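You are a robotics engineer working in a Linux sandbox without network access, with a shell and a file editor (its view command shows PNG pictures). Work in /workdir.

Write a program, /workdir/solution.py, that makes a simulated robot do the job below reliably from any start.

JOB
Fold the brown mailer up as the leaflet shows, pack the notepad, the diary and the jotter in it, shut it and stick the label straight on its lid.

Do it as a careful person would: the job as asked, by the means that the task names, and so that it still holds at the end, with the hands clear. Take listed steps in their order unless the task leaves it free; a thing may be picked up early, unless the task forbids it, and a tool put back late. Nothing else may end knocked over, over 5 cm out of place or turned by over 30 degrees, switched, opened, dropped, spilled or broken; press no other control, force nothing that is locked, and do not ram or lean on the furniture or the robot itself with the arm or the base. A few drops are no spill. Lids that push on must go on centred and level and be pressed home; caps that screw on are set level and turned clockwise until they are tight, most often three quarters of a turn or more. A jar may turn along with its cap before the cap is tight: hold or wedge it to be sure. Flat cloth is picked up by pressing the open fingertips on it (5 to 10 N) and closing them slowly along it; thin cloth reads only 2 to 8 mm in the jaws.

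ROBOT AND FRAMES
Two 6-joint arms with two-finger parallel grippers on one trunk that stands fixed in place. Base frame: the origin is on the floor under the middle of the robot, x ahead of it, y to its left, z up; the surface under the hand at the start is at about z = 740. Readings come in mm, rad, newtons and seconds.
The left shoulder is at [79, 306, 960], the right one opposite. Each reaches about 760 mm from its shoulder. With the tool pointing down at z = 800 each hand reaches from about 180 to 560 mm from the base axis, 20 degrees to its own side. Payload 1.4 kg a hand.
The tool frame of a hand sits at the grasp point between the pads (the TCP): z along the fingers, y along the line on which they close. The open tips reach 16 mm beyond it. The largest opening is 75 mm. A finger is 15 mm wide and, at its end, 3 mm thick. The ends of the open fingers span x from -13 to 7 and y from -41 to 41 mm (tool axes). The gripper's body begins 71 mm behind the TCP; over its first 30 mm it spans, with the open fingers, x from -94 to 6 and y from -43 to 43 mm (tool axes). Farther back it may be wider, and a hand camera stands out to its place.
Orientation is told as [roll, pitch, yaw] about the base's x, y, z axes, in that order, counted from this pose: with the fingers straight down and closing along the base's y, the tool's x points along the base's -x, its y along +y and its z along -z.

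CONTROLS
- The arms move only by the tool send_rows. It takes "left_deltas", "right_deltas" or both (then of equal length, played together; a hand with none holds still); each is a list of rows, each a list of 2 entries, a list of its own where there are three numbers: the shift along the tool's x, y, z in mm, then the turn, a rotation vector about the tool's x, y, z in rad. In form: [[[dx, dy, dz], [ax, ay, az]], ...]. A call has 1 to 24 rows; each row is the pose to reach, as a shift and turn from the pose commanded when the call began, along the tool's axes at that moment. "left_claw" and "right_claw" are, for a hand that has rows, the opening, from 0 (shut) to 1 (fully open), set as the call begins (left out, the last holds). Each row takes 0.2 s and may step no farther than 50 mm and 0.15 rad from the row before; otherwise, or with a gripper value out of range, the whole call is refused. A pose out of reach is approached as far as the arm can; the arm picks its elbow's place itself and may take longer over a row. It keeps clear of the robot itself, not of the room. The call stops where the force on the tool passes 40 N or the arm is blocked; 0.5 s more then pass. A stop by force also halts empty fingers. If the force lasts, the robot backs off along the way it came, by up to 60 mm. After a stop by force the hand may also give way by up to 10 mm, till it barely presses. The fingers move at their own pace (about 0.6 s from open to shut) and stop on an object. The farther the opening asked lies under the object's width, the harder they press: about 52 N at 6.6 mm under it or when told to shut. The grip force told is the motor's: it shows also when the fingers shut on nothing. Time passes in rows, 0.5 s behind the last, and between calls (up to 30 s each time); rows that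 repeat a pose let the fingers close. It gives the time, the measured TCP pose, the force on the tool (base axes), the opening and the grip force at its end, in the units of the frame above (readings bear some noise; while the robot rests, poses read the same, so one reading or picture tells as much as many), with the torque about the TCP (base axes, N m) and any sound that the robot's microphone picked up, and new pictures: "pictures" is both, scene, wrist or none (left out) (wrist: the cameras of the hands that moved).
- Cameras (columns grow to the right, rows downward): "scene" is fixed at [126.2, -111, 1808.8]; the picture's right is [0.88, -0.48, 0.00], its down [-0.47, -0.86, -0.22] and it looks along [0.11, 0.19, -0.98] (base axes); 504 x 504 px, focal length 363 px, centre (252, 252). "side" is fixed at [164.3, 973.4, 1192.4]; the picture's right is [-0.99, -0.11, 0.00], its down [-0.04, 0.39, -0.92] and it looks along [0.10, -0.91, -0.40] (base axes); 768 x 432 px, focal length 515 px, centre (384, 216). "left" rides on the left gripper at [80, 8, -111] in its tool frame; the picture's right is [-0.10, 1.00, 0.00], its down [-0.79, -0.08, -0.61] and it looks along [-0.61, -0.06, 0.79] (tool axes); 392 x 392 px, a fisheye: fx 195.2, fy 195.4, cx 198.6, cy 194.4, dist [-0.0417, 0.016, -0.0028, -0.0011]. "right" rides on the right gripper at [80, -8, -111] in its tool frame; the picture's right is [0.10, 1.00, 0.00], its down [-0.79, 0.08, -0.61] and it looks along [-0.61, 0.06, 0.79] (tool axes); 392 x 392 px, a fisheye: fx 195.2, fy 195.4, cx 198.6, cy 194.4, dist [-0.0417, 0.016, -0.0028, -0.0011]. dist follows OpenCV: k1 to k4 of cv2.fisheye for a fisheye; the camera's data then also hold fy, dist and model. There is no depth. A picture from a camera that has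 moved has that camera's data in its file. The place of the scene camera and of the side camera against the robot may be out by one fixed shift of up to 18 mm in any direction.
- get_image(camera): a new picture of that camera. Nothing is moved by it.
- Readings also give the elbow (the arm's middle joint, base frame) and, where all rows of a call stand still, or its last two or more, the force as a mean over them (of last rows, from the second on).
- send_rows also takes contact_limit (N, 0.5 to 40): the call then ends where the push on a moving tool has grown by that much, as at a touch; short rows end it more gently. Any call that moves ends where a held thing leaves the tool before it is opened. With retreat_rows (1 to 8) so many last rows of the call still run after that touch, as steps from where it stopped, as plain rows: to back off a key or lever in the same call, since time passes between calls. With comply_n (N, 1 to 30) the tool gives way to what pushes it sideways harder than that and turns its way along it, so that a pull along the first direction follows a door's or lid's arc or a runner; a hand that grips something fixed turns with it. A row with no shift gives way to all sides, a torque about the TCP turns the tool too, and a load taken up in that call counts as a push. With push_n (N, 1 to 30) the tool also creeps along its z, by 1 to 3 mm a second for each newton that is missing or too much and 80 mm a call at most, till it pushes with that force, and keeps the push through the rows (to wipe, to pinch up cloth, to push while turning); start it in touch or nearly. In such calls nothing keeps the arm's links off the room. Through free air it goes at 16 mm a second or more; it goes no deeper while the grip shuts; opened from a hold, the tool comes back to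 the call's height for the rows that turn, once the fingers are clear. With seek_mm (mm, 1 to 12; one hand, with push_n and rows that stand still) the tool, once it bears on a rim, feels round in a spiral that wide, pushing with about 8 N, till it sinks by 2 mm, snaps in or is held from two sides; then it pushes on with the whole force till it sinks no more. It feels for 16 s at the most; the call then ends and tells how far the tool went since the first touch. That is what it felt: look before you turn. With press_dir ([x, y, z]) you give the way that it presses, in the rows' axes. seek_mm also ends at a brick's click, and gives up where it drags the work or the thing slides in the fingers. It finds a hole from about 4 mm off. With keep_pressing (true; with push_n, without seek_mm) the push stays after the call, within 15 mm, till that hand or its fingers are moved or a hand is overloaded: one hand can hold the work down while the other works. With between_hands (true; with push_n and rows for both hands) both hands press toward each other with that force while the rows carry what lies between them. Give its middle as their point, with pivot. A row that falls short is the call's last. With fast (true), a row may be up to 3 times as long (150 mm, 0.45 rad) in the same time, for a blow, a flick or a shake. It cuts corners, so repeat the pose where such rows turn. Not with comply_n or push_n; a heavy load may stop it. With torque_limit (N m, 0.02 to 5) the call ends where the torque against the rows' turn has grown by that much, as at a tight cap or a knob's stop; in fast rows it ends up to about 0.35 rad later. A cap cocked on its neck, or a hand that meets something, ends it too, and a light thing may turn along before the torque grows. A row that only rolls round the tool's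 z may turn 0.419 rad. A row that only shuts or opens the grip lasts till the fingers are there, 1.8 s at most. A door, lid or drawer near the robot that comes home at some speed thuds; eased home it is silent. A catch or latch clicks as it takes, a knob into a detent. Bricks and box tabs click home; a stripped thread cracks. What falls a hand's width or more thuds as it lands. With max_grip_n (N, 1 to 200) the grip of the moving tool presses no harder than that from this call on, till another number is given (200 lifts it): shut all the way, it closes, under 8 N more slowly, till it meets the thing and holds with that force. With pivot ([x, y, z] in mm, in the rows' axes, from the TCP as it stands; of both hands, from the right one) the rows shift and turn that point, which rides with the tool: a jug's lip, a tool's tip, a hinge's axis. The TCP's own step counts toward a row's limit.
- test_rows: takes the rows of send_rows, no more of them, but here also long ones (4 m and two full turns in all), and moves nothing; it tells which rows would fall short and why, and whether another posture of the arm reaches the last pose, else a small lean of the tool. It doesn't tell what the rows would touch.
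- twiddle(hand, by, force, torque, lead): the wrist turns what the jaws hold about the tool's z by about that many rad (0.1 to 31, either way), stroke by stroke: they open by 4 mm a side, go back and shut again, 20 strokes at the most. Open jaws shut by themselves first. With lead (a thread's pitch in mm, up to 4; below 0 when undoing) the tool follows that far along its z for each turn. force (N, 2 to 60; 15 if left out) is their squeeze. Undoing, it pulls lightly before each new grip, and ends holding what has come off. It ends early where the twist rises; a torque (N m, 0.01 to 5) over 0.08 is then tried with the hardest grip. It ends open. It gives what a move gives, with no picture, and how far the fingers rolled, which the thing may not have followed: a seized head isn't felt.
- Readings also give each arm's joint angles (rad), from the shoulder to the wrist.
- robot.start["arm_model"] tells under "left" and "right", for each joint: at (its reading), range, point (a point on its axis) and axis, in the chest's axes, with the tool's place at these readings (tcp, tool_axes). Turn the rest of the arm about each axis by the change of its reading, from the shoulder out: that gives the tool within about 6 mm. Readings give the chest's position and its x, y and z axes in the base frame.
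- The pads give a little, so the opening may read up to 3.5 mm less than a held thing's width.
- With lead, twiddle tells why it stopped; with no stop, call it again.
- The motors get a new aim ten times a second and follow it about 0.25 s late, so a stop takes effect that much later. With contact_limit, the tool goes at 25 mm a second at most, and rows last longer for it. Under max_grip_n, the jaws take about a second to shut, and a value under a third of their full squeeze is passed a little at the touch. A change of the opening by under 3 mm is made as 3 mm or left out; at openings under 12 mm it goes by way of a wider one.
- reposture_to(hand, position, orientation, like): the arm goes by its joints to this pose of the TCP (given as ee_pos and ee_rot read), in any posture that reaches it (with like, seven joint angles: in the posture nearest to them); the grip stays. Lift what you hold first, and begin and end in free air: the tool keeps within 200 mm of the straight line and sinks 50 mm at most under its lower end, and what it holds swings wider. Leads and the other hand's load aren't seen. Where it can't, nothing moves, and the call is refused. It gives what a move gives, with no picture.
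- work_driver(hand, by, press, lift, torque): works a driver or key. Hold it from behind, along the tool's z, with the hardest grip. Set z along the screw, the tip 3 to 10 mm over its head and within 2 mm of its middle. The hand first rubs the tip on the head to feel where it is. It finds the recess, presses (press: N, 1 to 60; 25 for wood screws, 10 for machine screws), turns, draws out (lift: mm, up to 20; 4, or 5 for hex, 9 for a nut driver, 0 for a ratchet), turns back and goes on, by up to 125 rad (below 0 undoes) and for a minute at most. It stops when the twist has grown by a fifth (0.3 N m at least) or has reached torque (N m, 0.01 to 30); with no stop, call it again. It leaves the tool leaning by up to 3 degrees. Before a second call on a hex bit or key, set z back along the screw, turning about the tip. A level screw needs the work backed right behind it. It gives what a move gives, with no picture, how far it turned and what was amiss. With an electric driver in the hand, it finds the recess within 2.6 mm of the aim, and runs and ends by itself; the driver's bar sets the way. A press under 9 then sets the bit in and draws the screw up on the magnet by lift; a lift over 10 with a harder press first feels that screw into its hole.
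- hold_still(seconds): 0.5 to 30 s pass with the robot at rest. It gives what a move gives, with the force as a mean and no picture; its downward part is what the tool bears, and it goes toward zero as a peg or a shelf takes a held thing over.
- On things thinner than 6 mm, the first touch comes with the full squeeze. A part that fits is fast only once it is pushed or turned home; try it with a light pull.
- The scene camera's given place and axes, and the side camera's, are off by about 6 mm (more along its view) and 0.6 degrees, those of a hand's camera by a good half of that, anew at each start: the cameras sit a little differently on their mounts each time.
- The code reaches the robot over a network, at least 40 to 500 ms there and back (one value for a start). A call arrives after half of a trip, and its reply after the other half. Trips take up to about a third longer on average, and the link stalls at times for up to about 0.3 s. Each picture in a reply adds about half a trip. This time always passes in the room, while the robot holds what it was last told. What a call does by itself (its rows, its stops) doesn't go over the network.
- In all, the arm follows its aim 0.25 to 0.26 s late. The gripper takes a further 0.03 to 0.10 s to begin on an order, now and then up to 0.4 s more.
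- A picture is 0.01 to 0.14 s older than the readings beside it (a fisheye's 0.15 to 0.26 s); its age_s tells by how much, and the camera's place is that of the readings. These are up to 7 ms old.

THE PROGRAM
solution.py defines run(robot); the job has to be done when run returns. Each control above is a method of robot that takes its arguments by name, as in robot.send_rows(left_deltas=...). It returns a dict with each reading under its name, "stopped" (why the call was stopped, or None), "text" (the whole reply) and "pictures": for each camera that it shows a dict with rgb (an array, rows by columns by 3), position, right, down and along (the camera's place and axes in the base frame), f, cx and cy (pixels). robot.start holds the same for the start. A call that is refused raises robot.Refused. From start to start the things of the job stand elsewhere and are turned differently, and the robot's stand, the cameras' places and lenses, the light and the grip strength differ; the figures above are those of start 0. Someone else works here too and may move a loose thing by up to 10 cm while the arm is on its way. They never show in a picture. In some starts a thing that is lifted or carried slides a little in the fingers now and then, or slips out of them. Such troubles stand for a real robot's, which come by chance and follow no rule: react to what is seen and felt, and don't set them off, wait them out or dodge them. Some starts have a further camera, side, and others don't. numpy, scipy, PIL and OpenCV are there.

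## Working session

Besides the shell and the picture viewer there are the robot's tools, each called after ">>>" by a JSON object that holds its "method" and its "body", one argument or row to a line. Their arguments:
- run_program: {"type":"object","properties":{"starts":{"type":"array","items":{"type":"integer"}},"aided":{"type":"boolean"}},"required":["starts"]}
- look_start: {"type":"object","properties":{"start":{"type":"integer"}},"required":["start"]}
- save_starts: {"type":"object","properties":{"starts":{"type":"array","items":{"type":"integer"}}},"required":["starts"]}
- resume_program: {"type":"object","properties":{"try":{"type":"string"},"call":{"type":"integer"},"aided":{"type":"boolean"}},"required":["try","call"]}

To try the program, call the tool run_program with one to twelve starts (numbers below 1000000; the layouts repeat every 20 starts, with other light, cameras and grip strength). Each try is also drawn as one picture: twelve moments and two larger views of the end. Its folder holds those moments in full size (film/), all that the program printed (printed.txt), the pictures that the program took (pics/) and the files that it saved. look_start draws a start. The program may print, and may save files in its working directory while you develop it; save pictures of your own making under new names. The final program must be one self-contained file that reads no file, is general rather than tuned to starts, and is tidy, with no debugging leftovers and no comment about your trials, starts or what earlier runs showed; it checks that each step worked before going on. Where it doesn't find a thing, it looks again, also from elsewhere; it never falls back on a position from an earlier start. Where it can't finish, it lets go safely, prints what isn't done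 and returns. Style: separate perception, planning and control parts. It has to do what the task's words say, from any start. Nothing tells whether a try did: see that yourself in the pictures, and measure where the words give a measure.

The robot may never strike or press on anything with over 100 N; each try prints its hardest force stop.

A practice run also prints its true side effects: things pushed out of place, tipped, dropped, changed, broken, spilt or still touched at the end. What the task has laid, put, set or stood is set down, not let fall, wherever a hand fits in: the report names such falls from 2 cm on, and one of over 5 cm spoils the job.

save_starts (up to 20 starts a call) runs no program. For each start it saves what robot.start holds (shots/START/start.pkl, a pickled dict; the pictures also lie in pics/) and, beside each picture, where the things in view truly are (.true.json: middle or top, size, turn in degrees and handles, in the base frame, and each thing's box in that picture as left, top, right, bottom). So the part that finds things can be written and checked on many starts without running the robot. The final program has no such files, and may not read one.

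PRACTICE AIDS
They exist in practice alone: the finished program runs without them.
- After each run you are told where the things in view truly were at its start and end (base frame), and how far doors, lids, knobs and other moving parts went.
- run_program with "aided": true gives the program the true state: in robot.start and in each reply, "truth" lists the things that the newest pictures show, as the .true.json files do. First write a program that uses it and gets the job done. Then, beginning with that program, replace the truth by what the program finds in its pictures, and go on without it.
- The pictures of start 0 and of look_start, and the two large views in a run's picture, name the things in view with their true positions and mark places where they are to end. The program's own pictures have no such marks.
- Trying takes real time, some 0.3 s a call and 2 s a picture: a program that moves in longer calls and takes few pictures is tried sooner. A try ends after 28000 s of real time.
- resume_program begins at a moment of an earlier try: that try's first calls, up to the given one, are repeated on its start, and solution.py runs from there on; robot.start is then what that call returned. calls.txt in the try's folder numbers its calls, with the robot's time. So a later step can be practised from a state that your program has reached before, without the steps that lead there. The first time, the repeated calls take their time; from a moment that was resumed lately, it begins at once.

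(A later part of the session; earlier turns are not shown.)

>>> {"method": "run_program", "body": {
  "starts": [34,39,50,36,41,47,37,43,44,45,46,48],
  "aided": true
}}

```text
start 34: the program ran to its end; ended at 329 s after 251 calls; force stops 1, the hardest at 40 N; side effects: none; picture: runs/142_start34/film.png
truly, at the start (base frame, mm): brown mailer middle [360.0, 73.0, 741.0], turned -90.0 degrees; notepad middle [290.0, 380.0, 748.0], turned -83.0 degrees; brown mailer inside top [364.0, 72.0, 743.0], turned -90.0 degrees; diary middle [402.0, 365.0, 748.0], turned 111.0 degrees; jotter middle [539.0, 346.0, 748.0], turned -61.0 degrees; label middle [404.0, -226.0, 815.0], turned -97.0 degrees; brown mailer right front ear middle [273.0, -58.0, 741.0], turned to -0.0 degrees (shut 90.0, open 0.0); brown mailer front wall middle [272.0, 73.0, 741.0], turned to 0.0 degrees (shut 90.0, open 0.0); brown mailer right outer wall middle [360.0, -65.0, 741.0], turned to -0.0 degrees (shut 90.0, open 0.0); brown mailer right wall top middle [360.0, -97.0, 741.0], turned to 0.0 degrees (shut 90.0, open 0.0); brown mailer right inner wall middle [359.0, -129.0, 741.0], turned to 0.0 degrees (shut 90.0, open 0.0); brown mailer right back ear middle [446.0, -59.0, 741.0], turned to 0.0 degrees (shut 90.0, open 0.0); brown mailer back wall middle [448.0, 72.0, 741.0], turned to -0.0 degrees (shut 90.0, open 0.0); brown mailer left front ear middle [274.0, 204.0, 741.0], turned to -0.0 degrees (shut 90.0, open 0.0); label feeder middle [442.0, -230.0, 777.0], turned -97.0 degrees; brown mailer left outer wall middle [361.0, 210.0, 741.0], turned to -0.0 degrees (shut 90.0, open 0.0)
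truly, at the end (base frame, mm): brown mailer middle [305.0, 45.0, 778.0], turned -62.0 degrees; notepad middle [269.0, 419.0, 748.0], turned -83.0 degrees; brown mailer inside top [308.0, 47.0, 777.0], turned -62.0 degrees; diary middle [404.0, 443.0, 748.0], turned 112.0 degrees; jotter middle [511.0, 441.0, 748.0], turned -60.0 degrees; label middle [404.0, -226.0, 815.0], turned -97.0 degrees; brown mailer back wall middle [372.0, 80.0, 742.0], turned to 37.3 degrees (shut 90.0, open 0.0); brown mailer right back ear middle [431.0, -36.0, 742.0], turned to 0.1 degrees (shut 90.0, open 0.0); brown mailer left back ear middle [310.0, 196.0, 742.0], turned to 0.2 degrees (shut 90.0, open 0.0); brown mailer left wall top middle [226.0, 196.0, 778.0], turned to 0.2 degrees (shut 90.0, open 0.0); brown mailer right lid wing middle [504.0, 16.0, 742.0], turned to 0.3 degrees (shut 90.0, open 0.0); brown mailer left outer wall middle [241.0, 167.0, 778.0], turned to 0.4 degrees (shut 90.0, open 0.0); brown mailer lid middle [448.0, 120.0, 742.0], turned to 0.6 degrees (shut 90.0, open 0.0); brown mailer right outer wall middle [369.0, -77.0, 778.0], turned to 0.0 degrees (shut 90.0, open 0.0); brown mailer left inner wall middle [211.0, 224.0, 779.0], turned to -0.0 degrees (shut 90.0, open 0.0); brown mailer left lid wing middle [394.0, 225.0, 747.0], turned to 13.9 degrees (shut 90.0, open 0.0)
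truly, parts that move: brown mailer right front ear turns from 90 (shut) to 0 (open) degrees: -0 at the start, -0 to 0.1 on the way, 0.1 at the end; brown mailer front wall turns from 90 (shut) to 0 (open) degrees: 0 at the start, 0 to 1.4 on the way, -0 at the end; brown mailer right outer wall turns from 90 (shut) to 0 (open) degrees: -0 at the start, -0.1 to 0.9 on the way, 0 at the end; brown mailer right wall top turns from 90 (shut) to 0 (open) degrees: 0 at the start, -0.5 to 0.3 on the way, -0.5 at the end; brown mailer right inner wall turns from 90 (shut) to 0 (open) degrees: 0 at the start, 0 to 0 on the way, -0 at the end; brown mailer right back ear turns from 90 (shut) to 0 (open) degrees: 0 at the start, 0 to 0.1 on the way, 0.1 at the end; brown mailer back wall turns from 90 (shut) to 0 (open) degrees: -0 at the start, -0 to 82.8 on the way, 37.3 at the end; brown mailer left front ear turns from 90 (shut) to 0 (open) degrees: -0 at the start, -0 to -0 on the way, -0 at the end

start 39: the program ran to its end; ended at 872 s after 546 calls; force stops 1, the hardest at 40 N; side effects: none; picture: runs/142_start39/film.png
truly, at the start (base frame, mm): brown mailer middle [267.0, 75.0, 741.0], turned -116.0 degrees; notepad middle [458.0, 469.0, 748.0], turned 93.0 degrees; brown mailer inside top [270.0, 74.0, 743.0], turned -116.0 degrees; diary middle [322.0, 385.0, 748.0], turned -47.0 degrees; jotter middle [518.0, 335.0, 748.0], turned -90.0 degrees; label middle [333.0, -298.0, 815.0], turned -70.0 degrees; brown mailer back wall middle [346.0, 37.0, 741.0], turned to -0.0 degrees (shut 90.0, open 0.0); brown mailer right back ear middle [287.0, -80.0, 741.0], turned to 0.0 degrees (shut 90.0, open 0.0); brown mailer right outer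 wall middle [206.0, -48.0, 741.0], turned to 0.0 degrees (shut 90.0, open 0.0); brown mailer right wall top middle [192.0, -77.0, 741.0], turned to 0.0 degrees (shut 90.0, open 0.0); brown mailer front wall middle [188.0, 114.0, 741.0], turned to 0.0 degrees (shut 90.0, open 0.0); brown mailer right front ear middle [131.0, -4.0, 741.0], turned to -0.0 degrees (shut 90.0, open 0.0); brown mailer right inner wall middle [178.0, -106.0, 741.0], turned to 0.0 degrees (shut 90.0, open 0.0); brown mailer right lid wing middle [372.0, -108.0, 741.0], turned to 0.0 degrees (shut 90.0, open 0.0); brown mailer lid middle [423.0, -1.0, 741.0], turned to -0.0 degrees (shut 90.0, open 0.0); brown mailer left inner wall middle [355.0, 257.0, 741.0], turned to 0.0 degrees (shut 90.0, open 0.0)
truly, at the end (base frame, mm): brown mailer inside top [425.0, -9.0, 743.0], turned -90.0 degrees; label middle [415.0, -32.0, 799.0], turned -90.0 degrees; brown mailer lid middle [422.0, -9.0, 797.0], turned to 91.5 degrees (shut 90.0, open 0.0); brown mailer back wall middle [479.0, -8.0, 771.0], turned to 90.8 degrees (shut 90.0, open 0.0); brown mailer right wall top middle [421.0, -114.0, 800.0], turned to 80.3 degrees (shut 90.0, open 0.0); brown mailer right inner wall middle [421.0, -110.0, 772.0], turned to 98.9 degrees (shut 90.0, open 0.0); brown mailer tuck flap middle [365.0, -9.0, 769.0], turned to 88.0 degrees (shut 90.0, open 0.0); brown mailer front wall middle [361.0, -9.0, 770.0], turned to 89.4 degrees (shut 90.0, open 0.0); brown mailer left wall top middle [420.0, 97.0, 800.0], turned to 87.1 degrees (shut 90.0, open 0.0); brown mailer right outer wall middle [421.0, -117.0, 771.0], turned to 89.6 degrees (shut 90.0, open 0.0); brown mailer left lid wing middle [421.0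, 84.0, 776.0], turned to 102.5 degrees (shut 90.0, open 0.0); brown mailer left inner wall middle [421.0, 93.0, 771.0], turned to 92.2 degrees (shut 90.0, open 0.0); brown mailer left outer wall middle [420.0, 100.0, 771.0], turned to 89.5 degrees (shut 90.0, open 0.0); brown mailer left front ear middle [387.0, 96.0, 769.0], turned to 89.5 degrees (shut 90.0, open 0.0); label feeder middle [368.0, -285.0, 777.0], turned -70.0 degrees; leaflet middle [742.0, 140.0, 873.0], turned -86.0 degrees
truly, parts that move: brown mailer back wall turns from 90 (shut) to 0 (open) degrees: -0 at the start, -0 to 92.3 on the way, 90.8 at the end; brown mailer right back ear turns from 90 (shut) to 0 (open) degrees: 0 at the start, 0 to 172 on the way, 89.5 at the end; brown mailer right outer wall turns from 90 (shut) to 0 (open) degrees: 0 at the start, 0 to 90.4 on the way, 89.6 at the end; brown mailer right wall top turns from 90 (shut) to 0 (open) degrees: 0 at the start, 0 to 98.8 on the way, 80.3 at the end; brown mailer front wall turns from 90 (shut) to 0 (open) degrees: 0 at the start, 0 to 162.1 on the way, 89.4 at the end; brown mailer right front ear turns from 90 (shut) to 0 (open) degrees: -0 at the start, -78.9 to 164.5 on the way, 89.5 at the end; brown mailer right inner wall turns from 90 (shut) to 0 (open) degrees: 0 at the start, 0 to 109 on the way, 98.9 at the end; brown mailer right lid wing turns from 90 (shut) to 0 (open) degrees: 0 at the start, 0 to 172 on the way, 103.2 at the end

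start 50: the program ran to its end; ended at 522 s after 353 calls; force stops 1, the hardest at 40 N; side effects: order box lid is still touched; order box left dust is still touched; order box right side is still touched; order box right inner is still touched; picture: runs/142_start50/film.png
truly, at the start (base frame, mm): brown mailer middle [249.0, -35.0, 741.0], turned -81.0 degrees; notepad middle [499.0, 280.0, 748.0], turned -34.0 degrees; brown mailer inside top [253.0, -35.0, 743.0], turned -81.0 degrees; diary middle [220.0, 232.0, 748.0], turned 175.0 degrees; jotter middle [486.0, 165.0, 748.0], turned -14.0 degrees; label middle [357.0, -345.0, 815.0], turned -126.0 degrees; brown mailer right back ear middle [355.0, -151.0, 741.0], turned to 0.0 degrees (shut 90.0, open 0.0); brown mailer left back ear middle [313.0, 108.0, 741.0], turned to 0.0 degrees (shut 90.0, open 0.0); brown mailer back wall middle [336.0, -21.0, 741.0], turned to -0.0 degrees (shut 90.0, open 0.0); brown mailer left lid wing middle [403.0, 109.0, 741.0], turned to 0.0 degrees (shut 90.0, open 0.0); brown mailer right outer wall middle [270.0, -171.0, 741.0], turned to 0.0 degrees (shut 90.0, open 0.0); brown mailer right wall top middle [275.0, -203.0, 741.0], turned to 0.0 degrees (shut 90.0, open 0.0); brown mailer right lid wing middle [441.0, -124.0, 741.0], turned to 0.0 degrees (shut 90.0, open 0.0); brown mailer lid middle [421.0, -8.0, 741.0], turned to -0.0 degrees (shut 90.0, open 0.0); brown mailer left inner wall middle [217.0, 164.0, 741.0], turned to 0.0 degrees (shut 90.0, open 0.0); brown mailer left wall top middle [222.0, 132.0, 741.0], turned to 0.0 degrees (shut 90.0, open 0.0)
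truly, at the end (base frame, mm): brown mailer middle [386.0, 16.0, 741.0], turned -88.0 degrees; notepad middle [502.0, 327.0, 748.0], turned -34.0 degrees; brown mailer inside top [390.0, 17.0, 743.0], turned -88.0 degrees; diary middle [292.0, 419.0, 748.0], turned 175.0 degrees; jotter middle [366.0, 306.0, 748.0], turned -14.0 degrees; label middle [357.0, -345.0, 815.0], turned -126.0 degrees; brown mailer right front ear middle [353.0, -90.0, 772.0], turned to 89.5 degrees (shut 90.0, open 0.0); brown mailer left lid wing middle [441.0, 137.0, 858.0], turned to 2.7 degrees (shut 90.0, open 0.0); brown mailer right inner wall middle [389.0, -86.0, 773.0], turned to 106.7 degrees (shut 90.0, open 0.0); brown mailer right outer wall middle [390.0, -92.0, 771.0], turned to 89.8 degrees (shut 90.0, open 0.0); brown mailer right wall top middle [390.0, -89.0, 801.0], turned to 73.5 degrees (shut 90.0, open 0.0); brown mailer right back ear middle [425.0, -87.0, 771.0], turned to 89.5 degrees (shut 90.0, open 0.0); brown mailer left back ear middle [417.0, 125.0, 771.0], turned to 85.3 degrees (shut 90.0, open 0.0); brown mailer lid middle [446.0, 19.0, 857.0], turned to 8.6 degrees (shut 90.0, open 0.0); brown mailer front wall middle [323.0, 14.0, 770.0], turned to 83.4 degrees (shut 90.0, open 0.0); brown mailer right lid wing middle [451.0, -100.0, 858.0], turned to 0.1 degrees (shut 90.0, open 0.0)
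truly, parts that move: brown mailer right back ear turns from 90 (shut) to 0 (open) degrees: 0 at the start, 0 to 172 on the way, 89.5 at the end; brown mailer left back ear turns from 90 (shut) to 0 (open) degrees: 0 at the start, 0 to 166.2 on the way, 85.3 at the end; brown mailer back wall turns from 90 (shut) to 0 (open) degrees: -0 at the start, -0 to 92.3 on the way, 84.1 at the end; brown mailer left lid wing turns from 90 (shut) to 0 (open) degrees: 0 at the start, 0 to 34.1 on the way, 2.7 at the end; brown mailer right outer wall turns from 90 (shut) to 0 (open) degrees: 0 at the start, 0 to 90.3 on the way, 89.8 at the end; brown mailer right wall top turns from 90 (shut) to 0 (open) degrees: 0 at the start, 0 to 80 on the way, 73.5 at the end; brown mailer right lid wing turns from 90 (shut) to 0 (open) degrees: 0 at the start, 0 to 0.2 on the way, 0.1 at the end; brown mailer lid turns from 90 (shut) to 0 (open) degrees: -0 at the start, -0.2 to 8.9 on the way, 8.6 at the end

start 36: the program ran to its end; ended at 729 s after 527 calls; force stops 0; side effects: none; picture: runs/142_start36/film.png
truly, at the start (base frame, mm): brown mailer middle [362.0, -131.0, 741.0], turned -80.0 degrees; notepad middle [423.0, 223.0, 748.0], turned 177.0 degrees; brown mailer inside top [366.0, -130.0, 743.0], turned -80.0 degrees; diary middle [475.0, 337.0, 748.0], turned 164.0 degrees; jotter middle [595.0, 145.0, 748.0], turned 168.0 degrees; label middle [398.0, -449.0, 815.0], turned -62.0 degrees; brown mailer left inner wall middle [326.0, 68.0, 741.0], turned to 0.0 degrees (shut 90.0, open 0.0); brown mailer front wall middle [276.0, -146.0, 741.0], turned to 0.0 degrees (shut 90.0, open 0.0); brown mailer left wall top middle [332.0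, 36.0, 741.0], turned to 0.0 degrees (shut 90.0, open 0.0); brown mailer left outer wall middle [338.0, 5.0, 741.0], turned to 0.0 degrees (shut 90.0, open 0.0); brown mailer left front ear middle [254.0, -17.0, 741.0], turned to -0.0 degrees (shut 90.0, open 0.0); brown mailer left back ear middle [424.0, 14.0, 741.0], turned to 0.0 degrees (shut 90.0, open 0.0); brown mailer back wall middle [449.0, -115.0, 741.0], turned to -0.0 degrees (shut 90.0, open 0.0); brown mailer right front ear middle [301.0, -275.0, 741.0], turned to -0.0 degrees (shut 90.0, open 0.0); brown mailer right outer wall middle [387.0, -266.0, 741.0], turned to 0.0 degrees (shut 90.0, open 0.0); brown mailer right wall top middle [393.0, -298.0, 741.0], turned to 0.0 degrees (shut 90.0, open 0.0)
truly, at the end (base frame, mm): brown mailer inside top [446.0, -2.0, 743.0], turned -88.0 degrees; label middle [443.0, -24.0, 799.0], turned -89.0 degrees; brown mailer lid middle [442.0, -2.0, 797.0], turned to 91.5 degrees (shut 90.0, open 0.0); brown mailer back wall middle [500.0, 0.0, 771.0], turned to 90.8 degrees (shut 90.0, open 0.0); brown mailer right wall top middle [445.0, -107.0, 800.0], turned to 81.2 degrees (shut 90.0, open 0.0); brown mailer tuck flap middle [386.0, -4.0, 769.0], turned to 88.0 degrees (shut 90.0, open 0.0); brown mailer front wall middle [382.0, -4.0, 770.0], turned to 89.3 degrees (shut 90.0, open 0.0); brown mailer right inner wall middle [445.0, -103.0, 772.0], turned to 98.0 degrees (shut 90.0, open 0.0); brown mailer left wall top middle [438.0, 103.0, 800.0], turned to 90.1 degrees (shut 90.0, open 0.0); brown mailer right outer wall middle [445.0, -111.0, 771.0], turned to 89.6 degrees (shut 90.0, open 0.0); brown mailer left lid wing middle [439.0, 90.0,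 776.0], turned to 101.9 degrees (shut 90.0, open 0.0); brown mailer left inner wall middle [438.0, 99.0, 771.0], turned to 89.2 degrees (shut 90.0, open 0.0); brown mailer left outer wall middle [438.0, 106.0, 771.0], turned to 89.5 degrees (shut 90.0, open 0.0); brown mailer left front ear middle [405.0, 102.0, 770.0], turned to 89.5 degrees (shut 90.0, open 0.0); label feeder middle [432.0, -431.0, 777.0], turned -62.0 degrees; leaflet middle [834.0, -129.0, 873.0], turned -85.0 degrees
truly, parts that move: brown mailer left inner wall turns from 90 (shut) to 0 (open) degrees: 0 at the start, 0 to 111.7 on the way, 89.2 at the end; brown mailer front wall turns from 90 (shut) to 0 (open) degrees: 0 at the start, 0 to 161.8 on the way, 89.3 at the end; brown mailer left wall top turns from 90 (shut) to 0 (open) degrees: 0 at the start, 0 to 98.3 on the way, 90.1 at the end; brown mailer left outer wall turns from 90 (shut) to 0 (open) degrees: 0 at the start, 0 to 90.4 on the way, 89.5 at the end; brown mailer left front ear turns from 90 (shut) to 0 (open) degrees: -0 at the start, -78.8 to 166.5 on the way, 89.5 at the end; brown mailer left back ear turns from 90 (shut) to 0 (open) degrees: 0 at the start, 0 to 171.6 on the way, 89.5 at the end; brown mailer back wall turns from 90 (shut) to 0 (open) degrees: -0 at the start, -0 to 92.3 on the way, 90.8 at the end; brown mailer right front ear turns from 90 (shut) to 0 (open) degrees: -0 at the start, -78.8 to 170.3 on the way, 89.5 at the end

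start 41: the program ran to its end; ended at 822 s after 543 calls; force stops 0; side effects: none; picture: runs/142_start41/film.png
truly, at the start (base frame, mm): brown mailer middle [372.0, -110.0, 741.0], turned -75.0 degrees; notepad middle [590.0, 138.0, 748.0], turned 18.0 degrees; brown mailer inside top [376.0, -109.0, 743.0], turned -75.0 degrees; diary middle [588.0, 274.0, 748.0], turned 36.0 degrees; jotter middle [435.0, 228.0, 748.0], turned 89.0 degrees; label middle [449.0, -439.0, 815.0], turned -111.0 degrees; brown mailer front wall middle [287.0, -132.0, 741.0], turned to 0.0 degrees (shut 90.0, open 0.0); brown mailer left front ear middle [255.0, -5.0, 741.0], turned to -0.0 degrees (shut 90.0, open 0.0); brown mailer left outer wall middle [338.0, 23.0, 741.0], turned to 0.0 degrees (shut 90.0, open 0.0); brown mailer left wall top middle [329.0, 54.0, 741.0], turned to 0.0 degrees (shut 90.0, open 0.0); brown mailer right front ear middle [321.0, -259.0, 741.0], turned to -0.0 degrees (shut 90.0, open 0.0); brown mailer left inner wall middle [321.0, 85.0, 741.0], turned to 0.0 degrees (shut 90.0, open 0.0); brown mailer back wall middle [458.0, -88.0, 741.0], turned to -0.0 degrees (shut 90.0, open 0.0); brown mailer right outer wall middle [407.0, -243.0, 741.0], turned to 0.0 degrees (shut 90.0, open 0.0); brown mailer left back ear middle [423.0, 38.0, 741.0], turned to 0.0 degrees (shut 90.0, open 0.0); brown mailer right wall top middle [415.0, -275.0, 741.0], turned to 0.0 degrees (shut 90.0, open 0.0)
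truly, at the end (base frame, mm): brown mailer middle [390.0, -8.0, 741.0], turned -86.0 degrees; label middle [395.0, -31.0, 799.0], turned -87.0 degrees; brown mailer lid middle [391.0, -8.0, 797.0], turned to 91.1 degrees (shut 90.0, open 0.0); brown mailer right wall top middle [397.0, -113.0, 800.0], turned to 81.0 degrees (shut 90.0, open 0.0); brown mailer back wall middle [448.0, -4.0, 771.0], turned to 91.2 degrees (shut 90.0, open 0.0); brown mailer tuck flap middle [334.0, -11.0, 769.0], turned to 88.5 degrees (shut 90.0, open 0.0); brown mailer front wall middle [331.0, -12.0, 770.0], turned to 89.2 degrees (shut 90.0, open 0.0); brown mailer right inner wall middle [397.0, -109.0, 772.0], turned to 98.2 degrees (shut 90.0, open 0.0); brown mailer right outer wall middle [397.0, -116.0, 771.0], turned to 89.6 degrees (shut 90.0, open 0.0); brown mailer left wall top middle [383.0, 97.0, 800.0], turned to 80.5 degrees (shut 90.0, open 0.0); brown mailer left inner wall middle [384.0, 94.0, 772.0], turned to 98.7 degrees (shut 90.0, open 0.0); brown mailer left outer wall middle [383.0, 101.0, 771.0], turned to 89.6 degrees (shut 90.0, open 0.0); label feeder middle [485.0, -452.0, 777.0], turned -111.0 degrees; leaflet middle [822.0, -90.0, 873.0], turned -100.0 degrees
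truly, parts that move: brown mailer front wall turns from 90 (shut) to 0 (open) degrees: 0 at the start, 0 to 161.9 on the way, 89.2 at the end; brown mailer left front ear turns from 90 (shut) to 0 (open) degrees: -0 at the start, -78.8 to 165.5 on the way, 89.5 at the end; brown mailer left outer wall turns from 90 (shut) to 0 (open) degrees: 0 at the start, 0 to 90.4 on the way, 89.6 at the end; brown mailer left wall top turns from 90 (shut) to 0 (open) degrees: 0 at the start, 0 to 98.2 on the way, 80.5 at the end; brown mailer right front ear turns from 90 (shut) to 0 (open) degrees: -0 at the start, -78.8 to 172 on the way, 89.5 at the end; brown mailer left inner wall turns from 90 (shut) to 0 (open) degrees: 0 at the start, 0 to 110.2 on the way, 98.7 at the end; brown mailer back wall turns from 90 (shut) to 0 (open) degrees: -0 at the start, -0 to 92.3 on the way, 91.2 at the end; brown mailer right outer wall turns from 90 (shut) to 0 (open) degrees: 0 at the start, 0 to 90.4 on the way, 89.6 at the end

start 47: the program ran to its end; ended at 900 s after 525 calls; force stops 0; side effects: none; picture: runs/142_start47/film.png
truly, at the start (base frame, mm): brown mailer middle [265.0, 85.0, 741.0], turned -102.0 degrees; notepad middle [542.0, 285.0, 748.0], turned 98.0 degrees; brown mailer inside top [269.0, 84.0, 743.0], turned -102.0 degrees; diary middle [421.0, 236.0, 748.0], turned -64.0 degrees; jotter middle [385.0, 360.0, 748.0], turned -20.0 degrees; label middle [347.0, -341.0, 815.0], turned -57.0 degrees; brown mailer right outer wall middle [238.0, -50.0, 741.0], turned to 0.0 degrees (shut 90.0, open 0.0); brown mailer right wall top middle [231.0, -81.0, 741.0], turned to 0.0 degrees (shut 90.0, open 0.0); brown mailer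 right back ear middle [324.0, -61.0, 741.0], turned to 0.0 degrees (shut 90.0, open 0.0); brown mailer right inner wall middle [225.0, -112.0, 741.0], turned to 0.0 degrees (shut 90.0, open 0.0); brown mailer right front ear middle [154.0, -26.0, 741.0], turned to -0.0 degrees (shut 90.0, open 0.0); brown mailer left inner wall middle [306.0, 283.0, 741.0], turned to 0.0 degrees (shut 90.0, open 0.0); brown mailer left wall top middle [300.0, 252.0, 741.0], turned to 0.0 degrees (shut 90.0, open 0.0); brown mailer back wall middle [352.0, 67.0, 741.0], turned to -0.0 degrees (shut 90.0, open 0.0); brown mailer left outer wall middle [293.0, 220.0, 741.0], turned to 0.0 degrees (shut 90.0, open 0.0); brown mailer left front ear middle [207.0, 231.0, 741.0], turned to -0.0 degrees (shut 90.0, open 0.0)
truly, at the end (base frame, mm): brown mailer inside top [436.0, -15.0, 743.0], turned -90.0 degrees; label middle [424.0, -36.0, 799.0], turned -90.0 degrees; brown mailer lid middle [433.0, -15.0, 797.0], turned to 91.5 degrees (shut 90.0, open 0.0); brown mailer back wall middle [490.0, -16.0, 771.0], turned to 90.8 degrees (shut 90.0, open 0.0); brown mailer right wall top middle [431.0, -120.0, 800.0], turned to 80.6 degrees (shut 90.0, open 0.0); brown mailer tuck flap middle [376.0, -15.0, 769.0], turned to 88.0 degrees (shut 90.0, open 0.0); brown mailer front wall middle [373.0, -15.0, 770.0], turned to 89.4 degrees (shut 90.0, open 0.0); brown mailer right inner wall middle [431.0, -117.0, 772.0], turned to 98.6 degrees (shut 90.0, open 0.0); brown mailer left wall top middle [433.0, 90.0, 800.0], turned to 80.8 degrees (shut 90.0, open 0.0); brown mailer right outer wall middle [431.0, -124.0, 771.0], turned to 89.6 degrees (shut 90.0, open 0.0); brown mailer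 left lid wing middle [433.0, 77.0, 776.0], turned to 102.7 degrees (shut 90.0, open 0.0); brown mailer left inner wall middle [433.0, 86.0, 772.0], turned to 98.4 degrees (shut 90.0, open 0.0); brown mailer left outer wall middle [433.0, 93.0, 771.0], turned to 89.6 degrees (shut 90.0, open 0.0); brown mailer left front ear middle [400.0, 90.0, 769.0], turned to 89.5 degrees (shut 90.0, open 0.0); label feeder middle [379.0, -321.0, 777.0], turned -57.0 degrees; leaflet middle [734.0, 14.0, 873.0], turned -83.0 degrees
truly, parts that move: brown mailer right outer wall turns from 90 (shut) to 0 (open) degrees: 0 at the start, 0 to 90.4 on the way, 89.6 at the end; brown mailer right wall top turns from 90 (shut) to 0 (open) degrees: 0 at the start, 0 to 98.2 on the way, 80.6 at the end; brown mailer right back ear turns from 90 (shut) to 0 (open) degrees: 0 at the start, 0 to 171.8 on the way, 89.5 at the end; brown mailer right inner wall turns from 90 (shut) to 0 (open) degrees: 0 at the start, 0 to 109.1 on the way, 98.6 at the end; brown mailer right front ear turns from 90 (shut) to 0 (open) degrees: -0 at the start, -78.8 to 167.2 on the way, 89.5 at the end; brown mailer left inner wall turns from 90 (shut) to 0 (open) degrees: 0 at the start, 0 to 110.3 on the way, 98.4 at the end; brown mailer left wall top turns from 90 (shut) to 0 (open) degrees: 0 at the start, 0 to 98.5 on the way, 80.8 at the end; brown mailer back wall turns from 90 (shut) to 0 (open) degrees: -0 at the start, -0 to 92.3 on the way, 90.8 at the end

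start 37: the program ran to its end; ended at 725 s after 507 calls; force stops 0; side effects: none; picture: runs/142_start37/film.png
truly, at the start (base frame, mm): brown mailer middle [413.0, 83.0, 741.0], turned -108.0 degrees; notepad middle [314.0, 399.0, 748.0], turned 102.0 degrees; brown mailer inside top [416.0, 82.0, 743.0], turned -108.0 degrees; diary middle [488.0, 427.0, 748.0], turned 89.0 degrees; jotter middle [627.0, 350.0, 748.0], turned -63.0 degrees; label middle [421.0, -219.0, 815.0], turned -97.0 degrees; brown mailer left front ear middle [370.0, 235.0, 741.0], turned to -0.0 degrees (shut 90.0, open 0.0); brown mailer left wall top middle [465.0, 245.0, 741.0], turned to 0.0 degrees (shut 90.0, open 0.0); brown mailer left inner wall middle [474.0, 275.0, 741.0], turned to 0.0 degrees (shut 90.0, open 0.0); brown mailer left outer wall middle [455.0, 214.0, 741.0], turned to 0.0 degrees (shut 90.0, open 0.0); label feeder middle [459.0, -223.0, 777.0], turned -97.0 degrees; brown mailer front wall middle [329.0, 110.0, 741.0], turned to 0.0 degrees (shut 90.0, open 0.0); brown mailer left back ear middle [535.0, 182.0, 741.0], turned to 0.0 degrees (shut 90.0, open 0.0); brown mailer right inner wall middle [351.0, -108.0, 741.0], turned to 0.0 degrees (shut 90.0, open 0.0); brown mailer back wall middle [497.0, 56.0, 741.0], turned to -0.0 degrees (shut 90.0, open 0.0); brown mailer right wall top middle [361.0, -78.0, 741.0], turned to 0.0 degrees (shut 90.0, open 0.0)
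truly, at the end (base frame, mm): brown mailer middle [363.0, 10.0, 741.0], turned -91.0 degrees; label middle [366.0, -13.0, 799.0], turned -91.0 degrees; brown mailer lid middle [364.0, 10.0, 797.0], turned to 91.5 degrees (shut 90.0, open 0.0); brown mailer right wall top middle [361.0, -95.0, 800.0], turned to 80.7 degrees (shut 90.0, open 0.0); brown mailer back wall middle [422.0, 9.0, 771.0], turned to 90.8 degrees (shut 90.0, open 0.0); brown mailer tuck flap middle [307.0, 12.0, 769.0], turned to 88.0 degrees (shut 90.0, open 0.0); brown mailer front wall middle [304.0, 12.0, 770.0], turned to 89.4 degrees (shut 90.0, open 0.0); brown mailer right inner wall middle [361.0, -91.0, 772.0], turned to 98.5 degrees (shut 90.0, open 0.0); brown mailer left wall top middle [366.0, 116.0, 800.0], turned to 81.5 degrees (shut 90.0, open 0.0); brown mailer right outer wall middle [361.0, -98.0, 771.0], turned to 89.6 degrees (shut 90.0, open 0.0); brown mailer left inner wall middle [366.0, 112.0, 772.0], turned to 97.8 degrees (shut 90.0, open 0.0); brown mailer left outer wall middle [366.0, 119.0, 771.0], turned to 89.6 degrees (shut 90.0, open 0.0); brown mailer left front ear middle [333.0, 116.0, 769.0], turned to 89.5 degrees (shut 90.0, open 0.0); label feeder middle [459.0, -223.0, 777.0], turned -97.0 degrees; leaflet middle [809.0, 6.0, 873.0], turned -87.0 degrees
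truly, parts that move: brown mailer left front ear turns from 90 (shut) to 0 (open) degrees: -0 at the start, -78.9 to 172 on the way, 89.5 at the end; brown mailer left wall top turns from 90 (shut) to 0 (open) degrees: 0 at the start, 0 to 97.9 on the way, 81.5 at the end; brown mailer left inner wall turns from 90 (shut) to 0 (open) degrees: 0 at the start, 0 to 111.9 on the way, 97.8 at the end; brown mailer left outer wall turns from 90 (shut) to 0 (open) degrees: 0 at the start, 0 to 90.4 on the way, 89.6 at the end; brown mailer front wall turns from 90 (shut) to 0 (open) degrees: 0 at the start, 0 to 162 on the way, 89.4 at the end; brown mailer left back ear turns from 90 (shut) to 0 (open) degrees: 0 at the start, 0 to 172 on the way, 89.5 at the end; brown mailer right inner wall turns from 90 (shut) to 0 (open) degrees: 0 at the start, 0 to 111.3 on the way, 98.5 at the end; brown mailer back wall turns from 90 (shut) to 0 (open) degrees: -0 at the start, -0 to 92.3 on the way, 90.8 at the end

start 43: the program ran to its end; ended at 682 s after 506 calls; force stops 0; side effects: none; picture: runs/142_start43/film.png
truly, at the start (base frame, mm): brown mailer middle [353.0, 103.0, 741.0], turned -89.0 degrees; notepad middle [314.0, 564.0, 748.0], turned 166.0 degrees; brown mailer inside top [357.0, 104.0, 743.0], turned -89.0 degrees; diary middle [454.0, 553.0, 748.0], turned -152.0 degrees; jotter middle [511.0, 375.0, 748.0], turned 42.0 degrees; label middle [245.0, -223.0, 815.0], turned -55.0 degrees; brown mailer right front ear middle [269.0, -29.0, 741.0], turned to -0.0 degrees (shut 90.0, open 0.0); brown mailer right outer wall middle [356.0, -34.0, 741.0], turned to -0.0 degrees (shut 90.0, open 0.0); brown mailer front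 wall middle [265.0, 102.0, 741.0], turned to 0.0 degrees (shut 90.0, open 0.0); brown mailer right wall top middle [356.0, -66.0, 741.0], turned to 0.0 degrees (shut 90.0, open 0.0); brown mailer right inner wall middle [357.0, -98.0, 741.0], turned to 0.0 degrees (shut 90.0, open 0.0); label feeder middle [276.0, -201.0, 777.0], turned -55.0 degrees; brown mailer left inner wall middle [350.0, 305.0, 741.0], turned to 0.0 degrees (shut 90.0, open 0.0); brown mailer right back ear middle [442.0, -26.0, 741.0], turned to 0.0 degrees (shut 90.0, open 0.0); brown mailer left wall top middle [350.0, 273.0, 741.0], turned to 0.0 degrees (shut 90.0, open 0.0); brown mailer back wall middle [441.0, 105.0, 741.0], turned to -0.0 degrees (shut 90.0, open 0.0)
truly, at the end (base frame, mm): brown mailer middle [346.0, 48.0, 741.0], turned -93.0 degrees; label middle [245.0, -223.0, 815.0], turned -55.0 degrees; label feeder middle [276.0, -201.0, 777.0], turned -55.0 degrees; brown mailer right wall top middle [341.0, -57.0, 800.0], turned to 80.4 degrees (shut 90.0, open 0.0); brown mailer left wall top middle [352.0, 153.0, 800.0], turned to 83.9 degrees (shut 90.0, open 0.0); brown mailer right outer wall middle [341.0, -61.0, 771.0], turned to 89.6 degrees (shut 90.0, open 0.0); brown mailer right inner wall middle [341.0, -53.0, 772.0], turned to 98.8 degrees (shut 90.0, open 0.0); brown mailer left outer wall middle [352.0, 156.0, 771.0], turned to 89.6 degrees (shut 90.0, open 0.0); brown mailer left inner wall middle [352.0, 149.0, 772.0], turned to 95.4 degrees (shut 90.0, open 0.0); brown mailer left lid wing middle [352.0, 140.0, 776.0], turned to 102.2 degrees (shut 90.0, open 0.0); brown mailer lid middle [347.0, 48.0, 797.0], turned to 91.4 degrees (shut 90.0,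 open 0.0); brown mailer front wall middle [287.0, 51.0, 770.0], turned to 89.3 degrees (shut 90.0, open 0.0); brown mailer tuck flap middle [290.0, 51.0, 769.0], turned to 88.1 degrees (shut 90.0, open 0.0); brown mailer back wall middle [405.0, 45.0, 771.0], turned to 90.8 degrees (shut 90.0, open 0.0)
truly, parts that move: brown mailer right front ear turns from 90 (shut) to 0 (open) degrees: -0 at the start, -78.9 to 172 on the way, 89.5 at the end; brown mailer right outer wall turns from 90 (shut) to 0 (open) degrees: -0 at the start, -0 to 90.4 on the way, 89.6 at the end; brown mailer front wall turns from 90 (shut) to 0 (open) degrees: 0 at the start, 0 to 162 on the way, 89.3 at the end; brown mailer right wall top turns from 90 (shut) to 0 (open) degrees: 0 at the start, 0 to 98.2 on the way, 80.4 at the end; brown mailer right inner wall turns from 90 (shut) to 0 (open) degrees: 0 at the start, 0 to 108.1 on the way, 98.8 at the end; brown mailer left inner wall turns from 90 (shut) to 0 (open) degrees: 0 at the start, 0 to 112 on the way, 95.4 at the end; brown mailer right back ear turns from 90 (shut) to 0 (open) degrees: 0 at the start, 0 to 172 on the way, 89.5 at the end; brown mailer left wall top turns from 90 (shut) to 0 (open) degrees: 0 at the start, 0 to 98.3 on the way, 83.9 at the end

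start 44: the program ran to its end; ended at 734 s after 526 calls; force stops 0; side effects: none; picture: runs/142_start44/film.png
truly, at the start (base frame, mm): brown mailer middle [401.0, 107.0, 741.0], turned -95.0 degrees; notepad middle [380.0, 444.0, 748.0], turned 79.0 degrees; brown mailer inside top [405.0, 107.0, 743.0], turned -95.0 degrees; diary middle [557.0, 352.0, 748.0], turned 38.0 degrees; jotter middle [635.0, 451.0, 748.0], turned 5.0 degrees; label middle [559.0, -234.0, 815.0], turned -109.0 degrees; brown mailer right front ear middle [304.0, -16.0, 741.0], turned to -0.0 degrees (shut 90.0, open 0.0); brown mailer right outer wall middle [390.0, -30.0, 741.0], turned to 0.0 degrees (shut 90.0, open 0.0); brown mailer right wall top middle [387.0, -62.0, 741.0], turned to 0.0 degrees (shut 90.0, open 0.0); brown mailer right inner wall middle [384.0, -94.0, 741.0], turned to 0.0 degrees (shut 90.0, open 0.0); brown mailer front wall middle [314.0, 115.0, 741.0], turned to 0.0 degrees (shut 90.0, open 0.0); brown mailer right back ear middle [477.0, -31.0, 741.0], turned to 0.0 degrees (shut 90.0, open 0.0); brown mailer back wall middle [489.0, 100.0, 741.0], turned to -0.0 degrees (shut 90.0, open 0.0); brown mailer left front ear middle [326.0, 245.0, 741.0], turned to -0.0 degrees (shut 90.0, open 0.0); brown mailer right lid wing middle [566.0, -26.0, 741.0], turned to 0.0 degrees (shut 90.0, open 0.0); brown mailer left outer wall middle [413.0, 244.0, 741.0], turned to 0.0 degrees (shut 90.0, open 0.0)
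truly, at the end (base frame, mm): brown mailer middle [363.0, -10.0, 741.0], turned -87.0 degrees; label middle [370.0, -34.0, 799.0], turned -86.0 degrees; brown mailer lid middle [363.0, -10.0, 797.0], turned to 91.5 degrees (shut 90.0, open 0.0); brown mailer back wall middle [421.0, -6.0, 771.0], turned to 90.8 degrees (shut 90.0, open 0.0); brown mailer right wall top middle [369.0, -115.0, 800.0], turned to 80.9 degrees (shut 90.0, open 0.0); brown mailer tuck flap middle [307.0, -13.0, 769.0], turned to 88.1 degrees (shut 90.0, open 0.0); brown mailer front wall middle [303.0, -13.0, 770.0], turned to 89.3 degrees (shut 90.0, open 0.0); brown mailer right inner wall middle [369.0, -111.0, 772.0], turned to 98.3 degrees (shut 90.0, open 0.0); brown mailer left wall top middle [357.0, 95.0, 800.0], turned to 82.3 degrees (shut 90.0, open 0.0); brown mailer right outer wall middle [369.0, -118.0, 771.0], turned to 89.6 degrees (shut 90.0, open 0.0); brown mailer left lid wing middle [358.0, 83.0, 776.0], turned to 102.1 degrees (shut 90.0, open 0.0); brown mailer left inner wall middle [357.0, 92.0, 772.0], turned to 96.9 degrees (shut 90.0, open 0.0); brown mailer left outer wall middle [356.0, 99.0, 771.0], turned to 89.6 degrees (shut 90.0, open 0.0); brown mailer left front ear middle [323.0, 93.0, 769.0], turned to 89.5 degrees (shut 90.0, open 0.0); label feeder middle [595.0, -247.0, 777.0], turned -109.0 degrees
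truly, parts that move: brown mailer right front ear turns from 90 (shut) to 0 (open) degrees: -0 at the start, -78.8 to 172 on the way, 89.5 at the end; brown mailer right outer wall turns from 90 (shut) to 0 (open) degrees: 0 at the start, 0 to 90.4 on the way, 89.6 at the end; brown mailer right wall top turns from 90 (shut) to 0 (open) degrees: 0 at the start, 0 to 98.4 on the way, 80.9 at the end; brown mailer right inner wall turns from 90 (shut) to 0 (open) degrees: 0 at the start, 0 to 111.1 on the way, 98.3 at the end; brown mailer front wall turns from 90 (shut) to 0 (open) degrees: 0 at the start, 0 to 161.8 on the way, 89.3 at the end; brown mailer right back ear turns from 90 (shut) to 0 (open) degrees: 0 at the start, 0 to 172 on the way, 89.5 at the end; brown mailer back wall turns from 90 (shut) to 0 (open) degrees: -0 at the start, -0 to 92.3 on the way, 90.8 at the end; brown mailer left front ear turns from 90 (shut) to 0 (open) degrees: -0 at the start, -78.8 to 166.6 on the way, 89.5 at the end

start 45: the program ran to its end; ended at 698 s after 464 calls; force stops 0; side effects: none; picture: runs/142_start45/film.png
truly, at the start (base frame, mm): brown mailer middle [333.0, 7.0, 741.0], turned -97.0 degrees; notepad middle [252.0, 469.0, 748.0], turned 24.0 degrees; brown mailer inside top [337.0, 6.0, 743.0], turned -97.0 degrees; diary middle [395.0, 364.0, 748.0], turned 93.0 degrees; jotter middle [486.0, 336.0, 748.0], turned -78.0 degrees; label middle [294.0, -288.0, 815.0], turned -113.0 degrees; brown mailer front wall middle [245.0, 17.0, 741.0], turned to 0.0 degrees (shut 90.0, open 0.0); brown mailer left inner wall middle [356.0, 207.0, 741.0], turned to -0.0 degrees (shut 90.0, open 0.0); brown mailer left wall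 top middle [353.0, 175.0, 741.0], turned to -0.0 degrees (shut 90.0, open 0.0); brown mailer right front ear middle [231.0, -113.0, 741.0], turned to -0.0 degrees (shut 90.0, open 0.0); brown mailer left front ear middle [262.0, 147.0, 741.0], turned to -0.0 degrees (shut 90.0, open 0.0); brown mailer left outer wall middle [349.0, 143.0, 741.0], turned to -0.0 degrees (shut 90.0, open 0.0); brown mailer right outer wall middle [317.0, -130.0, 741.0], turned to -0.0 degrees (shut 90.0, open 0.0); brown mailer back wall middle [420.0, -4.0, 742.0], turned to 0.0 degrees (shut 90.0, open 0.0); brown mailer right wall top middle [313.0, -162.0, 741.0], turned to -0.0 degrees (shut 90.0, open 0.0); brown mailer left back ear middle [434.0, 127.0, 742.0], turned to 0.0 degrees (shut 90.0, open 0.0)
truly, at the end (base frame, mm): brown mailer middle [368.0, 0.0, 741.0], turned -86.0 degrees; label middle [372.0, -21.0, 799.0], turned -87.0 degrees; brown mailer lid middle [369.0, 0.0, 797.0], turned to 91.3 degrees (shut 90.0, open 0.0); brown mailer right wall top middle [376.0, -104.0, 800.0], turned to 81.5 degrees (shut 90.0, open 0.0); brown mailer back wall middle [427.0, 5.0, 771.0], turned to 91.0 degrees (shut 90.0, open 0.0); brown mailer tuck flap middle [312.0, -4.0, 769.0], turned to 88.3 degrees (shut 90.0, open 0.0); brown mailer front wall middle [309.0, -4.0, 770.0], turned to 89.3 degrees (shut 90.0, open 0.0); brown mailer left wall top middle [360.0, 105.0, 800.0], turned to 81.8 degrees (shut 90.0, open 0.0); brown mailer right inner wall middle [376.0, -101.0, 772.0], turned to 97.7 degrees (shut 90.0, open 0.0); brown mailer right outer wall middle [377.0, -108.0, 771.0], turned to 89.6 degrees (shut 90.0, open 0.0); brown mailer left lid wing middle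 [361.0, 93.0, 776.0], turned to 102.2 degrees (shut 90.0, open 0.0); brown mailer left inner wall middle [361.0, 102.0, 772.0], turned to 97.4 degrees (shut 90.0, open 0.0); brown mailer left outer wall middle [360.0, 109.0, 771.0], turned to 89.6 degrees (shut 90.0, open 0.0); label feeder middle [329.0, -303.0, 777.0], turned -113.0 degrees; brown mailer left front ear middle [327.0, 103.0, 770.0], turned to 89.5 degrees (shut 90.0, open 0.0); leaflet middle [704.0, 112.0, 873.0], turned -75.0 degrees
truly, parts that move: brown mailer front wall turns from 90 (shut) to 0 (open) degrees: 0 at the start, 0 to 162.1 on the way, 89.3 at the end; brown mailer left inner wall turns from 90 (shut) to 0 (open) degrees: -0 at the start, -0 to 110.5 on the way, 97.4 at the end; brown mailer left wall top turns from 90 (shut) to 0 (open) degrees: -0 at the start, -0 to 98.5 on the way, 81.8 at the end; brown mailer right front ear turns from 90 (shut) to 0 (open) degrees: -0 at the start, -78.9 to 172 on the way, 89.5 at the end; brown mailer left front ear turns from 90 (shut) to 0 (open) degrees: -0 at the start, -78.9 to 172 on the way, 89.5 at the end; brown mailer left outer wall turns from 90 (shut) to 0 (open) degrees: -0 at the start, -0 to 90.4 on the way, 89.6 at the end; brown mailer right outer wall turns from 90 (shut) to 0 (open) degrees: -0 at the start, -0 to 90.4 on the way, 89.6 at the end; brown mailer back wall turns from 90 (shut) to 0 (open) degrees: 0 at the start, 0 to 92.3 on the way, 91 at the end

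start 46: the program ran to its end; ended at 247 s after 165 calls; force stops 0; side effects: none; picture: runs/142_start46/film.png
truly, at the start (base frame, mm): brown mailer middle [308.0, 43.0, 741.0], turned -94.0 degrees; notepad middle [228.0, 411.0, 748.0], turned -172.0 degrees; brown mailer inside top [312.0, 43.0, 743.0], turned -94.0 degrees; diary middle [419.0, 458.0, 748.0], turned -47.0 degrees; jotter middle [546.0, 340.0, 748.0], turned 119.0 degrees; label middle [406.0, -203.0, 815.0], turned -95.0 degrees; brown mailer front wall middle [221.0, 48.0, 741.0], turned to 0.0 degrees (shut 90.0, open 0.0); brown mailer right front ear middle [213.0, -82.0, 741.0], turned to -0.0 degrees (shut 90.0, open 0.0); brown mailer right outer wall middle [299.0, -94.0, 741.0], turned to 0.0 degrees (shut 90.0, open 0.0); brown mailer left inner wall middle [321.0, 244.0, 741.0], turned to 0.0 degrees (shut 90.0, open 0.0); brown mailer right wall top middle [297.0, -127.0, 741.0], turned to 0.0 degrees (shut 90.0, open 0.0); brown mailer back wall middle [396.0, 37.0, 741.0], turned to -0.0 degrees (shut 90.0, open 0.0); brown mailer right back ear middle [386.0, -93.0, 741.0], turned to 0.0 degrees (shut 90.0, open 0.0); brown mailer left wall top middle [319.0, 212.0, 741.0], turned to 0.0 degrees (shut 90.0, open 0.0); brown mailer right inner wall middle [295.0, -158.0, 741.0], turned to 0.0 degrees (shut 90.0, open 0.0); brown mailer left outer wall middle [317.0, 180.0, 741.0], turned to 0.0 degrees (shut 90.0, open 0.0)
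truly, at the end (base frame, mm): brown mailer middle [308.0, 43.0, 741.0], turned -94.0 degrees; notepad middle [228.0, 411.0, 748.0], turned -172.0 degrees; brown mailer inside top [312.0, 43.0, 743.0], turned -94.0 degrees; diary middle [419.0, 458.0, 748.0], turned -47.0 degrees; jotter middle [546.0, 340.0, 748.0], turned 119.0 degrees; label middle [406.0, -203.0, 815.0], turned -95.0 degrees; label feeder middle [444.0, -207.0, 777.0], turned -95.0 degrees; brown mailer left back ear middle [403.0, 168.0, 741.0], turned to 0.0 degrees (shut 90.0, open 0.0); brown mailer left lid wing middle [491.0, 150.0, 741.0], turned to 0.0 degrees (shut 90.0, open 0.0); brown mailer right back ear middle [386.0, -93.0, 741.0], turned to 0.0 degrees (shut 90.0, open 0.0); brown mailer left outer wall middle [317.0, 180.0, 741.0], turned to 0.0 degrees (shut 90.0, open 0.0); brown mailer left wall top middle [319.0, 212.0, 741.0], turned to 0.0 degrees (shut 90.0, open 0.0); brown mailer right lid wing middle [476.0, -86.0, 741.0], turned to 0.0 degrees (shut 90.0, open 0.0); brown mailer left inner wall middle [321.0, 244.0, 741.0], turned to 0.0 degrees (shut 90.0, open 0.0); brown mailer right inner wall middle [295.0, -158.0, 741.0], turned to 0.0 degrees (shut 90.0, open 0.0); brown mailer right wall top middle [297.0, -127.0, 741.0], turned to 0.0 degrees (shut 90.0, open 0.0)
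truly, parts that move: brown mailer front wall turns from 90 (shut) to 0 (open) degrees: 0 at the start, 0 to 0 on the way, 0 at the end; brown mailer right front ear turns from 90 (shut) to 0 (open) degrees: -0 at the start, -0 to -0 on the way, -0 at the end; brown mailer right outer wall turns from 90 (shut) to 0 (open) degrees: 0 at the start, 0 to 0 on the way, 0 at the end; brown mailer left inner wall turns from 90 (shut) to 0 (open) degrees: 0 at the start, 0 to 0 on the way, 0 at the end; brown mailer right wall top turns from 90 (shut) to 0 (open) degrees: 0 at the start, 0 to 0 on the way, 0 at the end; brown mailer back wall turns from 90 (shut) to 0 (open) degrees: -0 at the start, -0 to -0 on the way, -0 at the end; brown mailer right back ear turns from 90 (shut) to 0 (open) degrees: 0 at the start, 0 to 0 on the way, 0 at the end; brown mailer left wall top turns from 90 (shut) to 0 (open) degrees: 0 at the start, 0 to 0 on the way, 0 at the end

start 48: the program ran to its end; ended at 694 s after 528 calls; force stops 0; side effects: none; picture: runs/142_start48/film.png
truly, at the start (base frame, mm): brown mailer middle [422.0, -48.0, 741.0], turned -117.0 degrees; notepad middle [329.0, 241.0, 748.0], turned -89.0 degrees; brown mailer inside top [426.0, -49.0, 743.0], turned -117.0 degrees; diary middle [505.0, 324.0, 748.0], turned 72.0 degrees; jotter middle [629.0, 169.0, 748.0], turned 8.0 degrees; label middle [554.0, -349.0, 815.0], turned -94.0 degrees; brown mailer left front ear middle [404.0, 108.0, 741.0], turned to -0.0 degrees (shut 90.0, open 0.0); brown mailer front wall middle [344.0, -8.0, 741.0], turned to 0.0 degrees (shut 90.0, open 0.0); brown mailer right inner wall middle [331.0, -227.0, 741.0], turned to 0.0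 degrees (shut 90.0, open 0.0); brown mailer left outer wall middle [484.0, 75.0, 741.0], turned to -0.0 degrees (shut 90.0, open 0.0); brown mailer left wall top middle [499.0, 104.0, 741.0], turned to 0.0 degrees (shut 90.0, open 0.0); brown mailer left inner wall middle [513.0, 132.0, 741.0], turned to 0.0 degrees (shut 90.0, open 0.0); brown mailer right wall top middle [345.0, -199.0, 741.0], turned to 0.0 degrees (shut 90.0, open 0.0); brown mailer right outer wall middle [360.0, -170.0, 741.0], turned to -0.0 degrees (shut 90.0, open 0.0); brown mailer right back ear middle [440.0, -204.0, 741.0], turned to 0.0 degrees (shut 90.0, open 0.0); brown mailer right front ear middle [286.0, -125.0, 741.0], turned to -0.0 degrees (shut 90.0, open 0.0)
truly, at the end (base frame, mm): brown mailer inside top [353.0, -8.0, 743.0], turned -89.0 degrees; label middle [353.0, -31.0, 799.0], turned -88.0 degrees; brown mailer lid middle [349.0, -8.0, 797.0], turned to 91.0 degrees (shut 90.0, open 0.0); brown mailer back wall middle [407.0, -7.0, 771.0], turned to 91.3 degrees (shut 90.0, open 0.0); brown mailer right wall top middle [351.0, -113.0, 800.0], turned to 81.6 degrees (shut 90.0, open 0.0); brown mailer right inner wall middle [351.0, -109.0, 772.0], turned to 97.6 degrees (shut 90.0, open 0.0); brown mailer left wall top middle [347.0, 97.0, 800.0], turned to 82.6 degrees (shut 90.0, open 0.0); brown mailer right outer wall middle [351.0, -116.0, 771.0], turned to 89.6 degrees (shut 90.0, open 0.0); brown mailer tuck flap middle [293.0, -9.0, 769.0], turned to 88.6 degrees (shut 90.0, open 0.0); brown mailer front wall middle [290.0, -9.0, 770.0], turned to 89.1 degrees (shut 90.0, open 0.0); brown mailer left lid wing middle [347.0, 85.0, 776.0], turned to 101.9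 degrees (shut 90.0, open 0.0); brown mailer left inner wall middle [347.0, 94.0, 772.0], turned to 96.6 degrees (shut 90.0, open 0.0); brown mailer left outer wall middle [347.0, 101.0, 771.0], turned to 89.6 degrees (shut 90.0, open 0.0); brown mailer left front ear middle [314.0, 97.0, 770.0], turned to 89.5 degrees (shut 90.0, open 0.0); label feeder middle [592.0, -352.0, 777.0], turned -94.0 degrees; leaflet middle [811.0, 19.0, 873.0], turned -94.0 degrees
truly, parts that move: brown mailer left front ear turns from 90 (shut) to 0 (open) degrees: -0 at the start, -78.8 to 165.9 on the way, 89.5 at the end; brown mailer front wall turns from 90 (shut) to 0 (open) degrees: 0 at the start, 0 to 162 on the way, 89.1 at the end; brown mailer right inner wall turns from 90 (shut) to 0 (open) degrees: 0 at the start, 0 to 111.9 on the way, 97.6 at the end; brown mailer left outer wall turns from 90 (shut) to 0 (open) degrees: -0 at the start, -0 to 90.4 on the way, 89.6 at the end; brown mailer left wall top turns from 90 (shut) to 0 (open) degrees: 0 at the start, 0 to 98.4 on the way, 82.6 at the end; brown mailer left inner wall turns from 90 (shut) to 0 (open) degrees: 0 at the start, 0 to 106.8 on the way, 96.6 at the end; brown mailer right wall top turns from 90 (shut) to 0 (open) degrees: 0 at the start, 0 to 98.4 on the way, 81.6 at the end; brown mailer right outer wall turns from 90 (shut) to 0 (open) degrees: -0 at the start, -0 to 90.4 on the way, 89.6 at the end
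```

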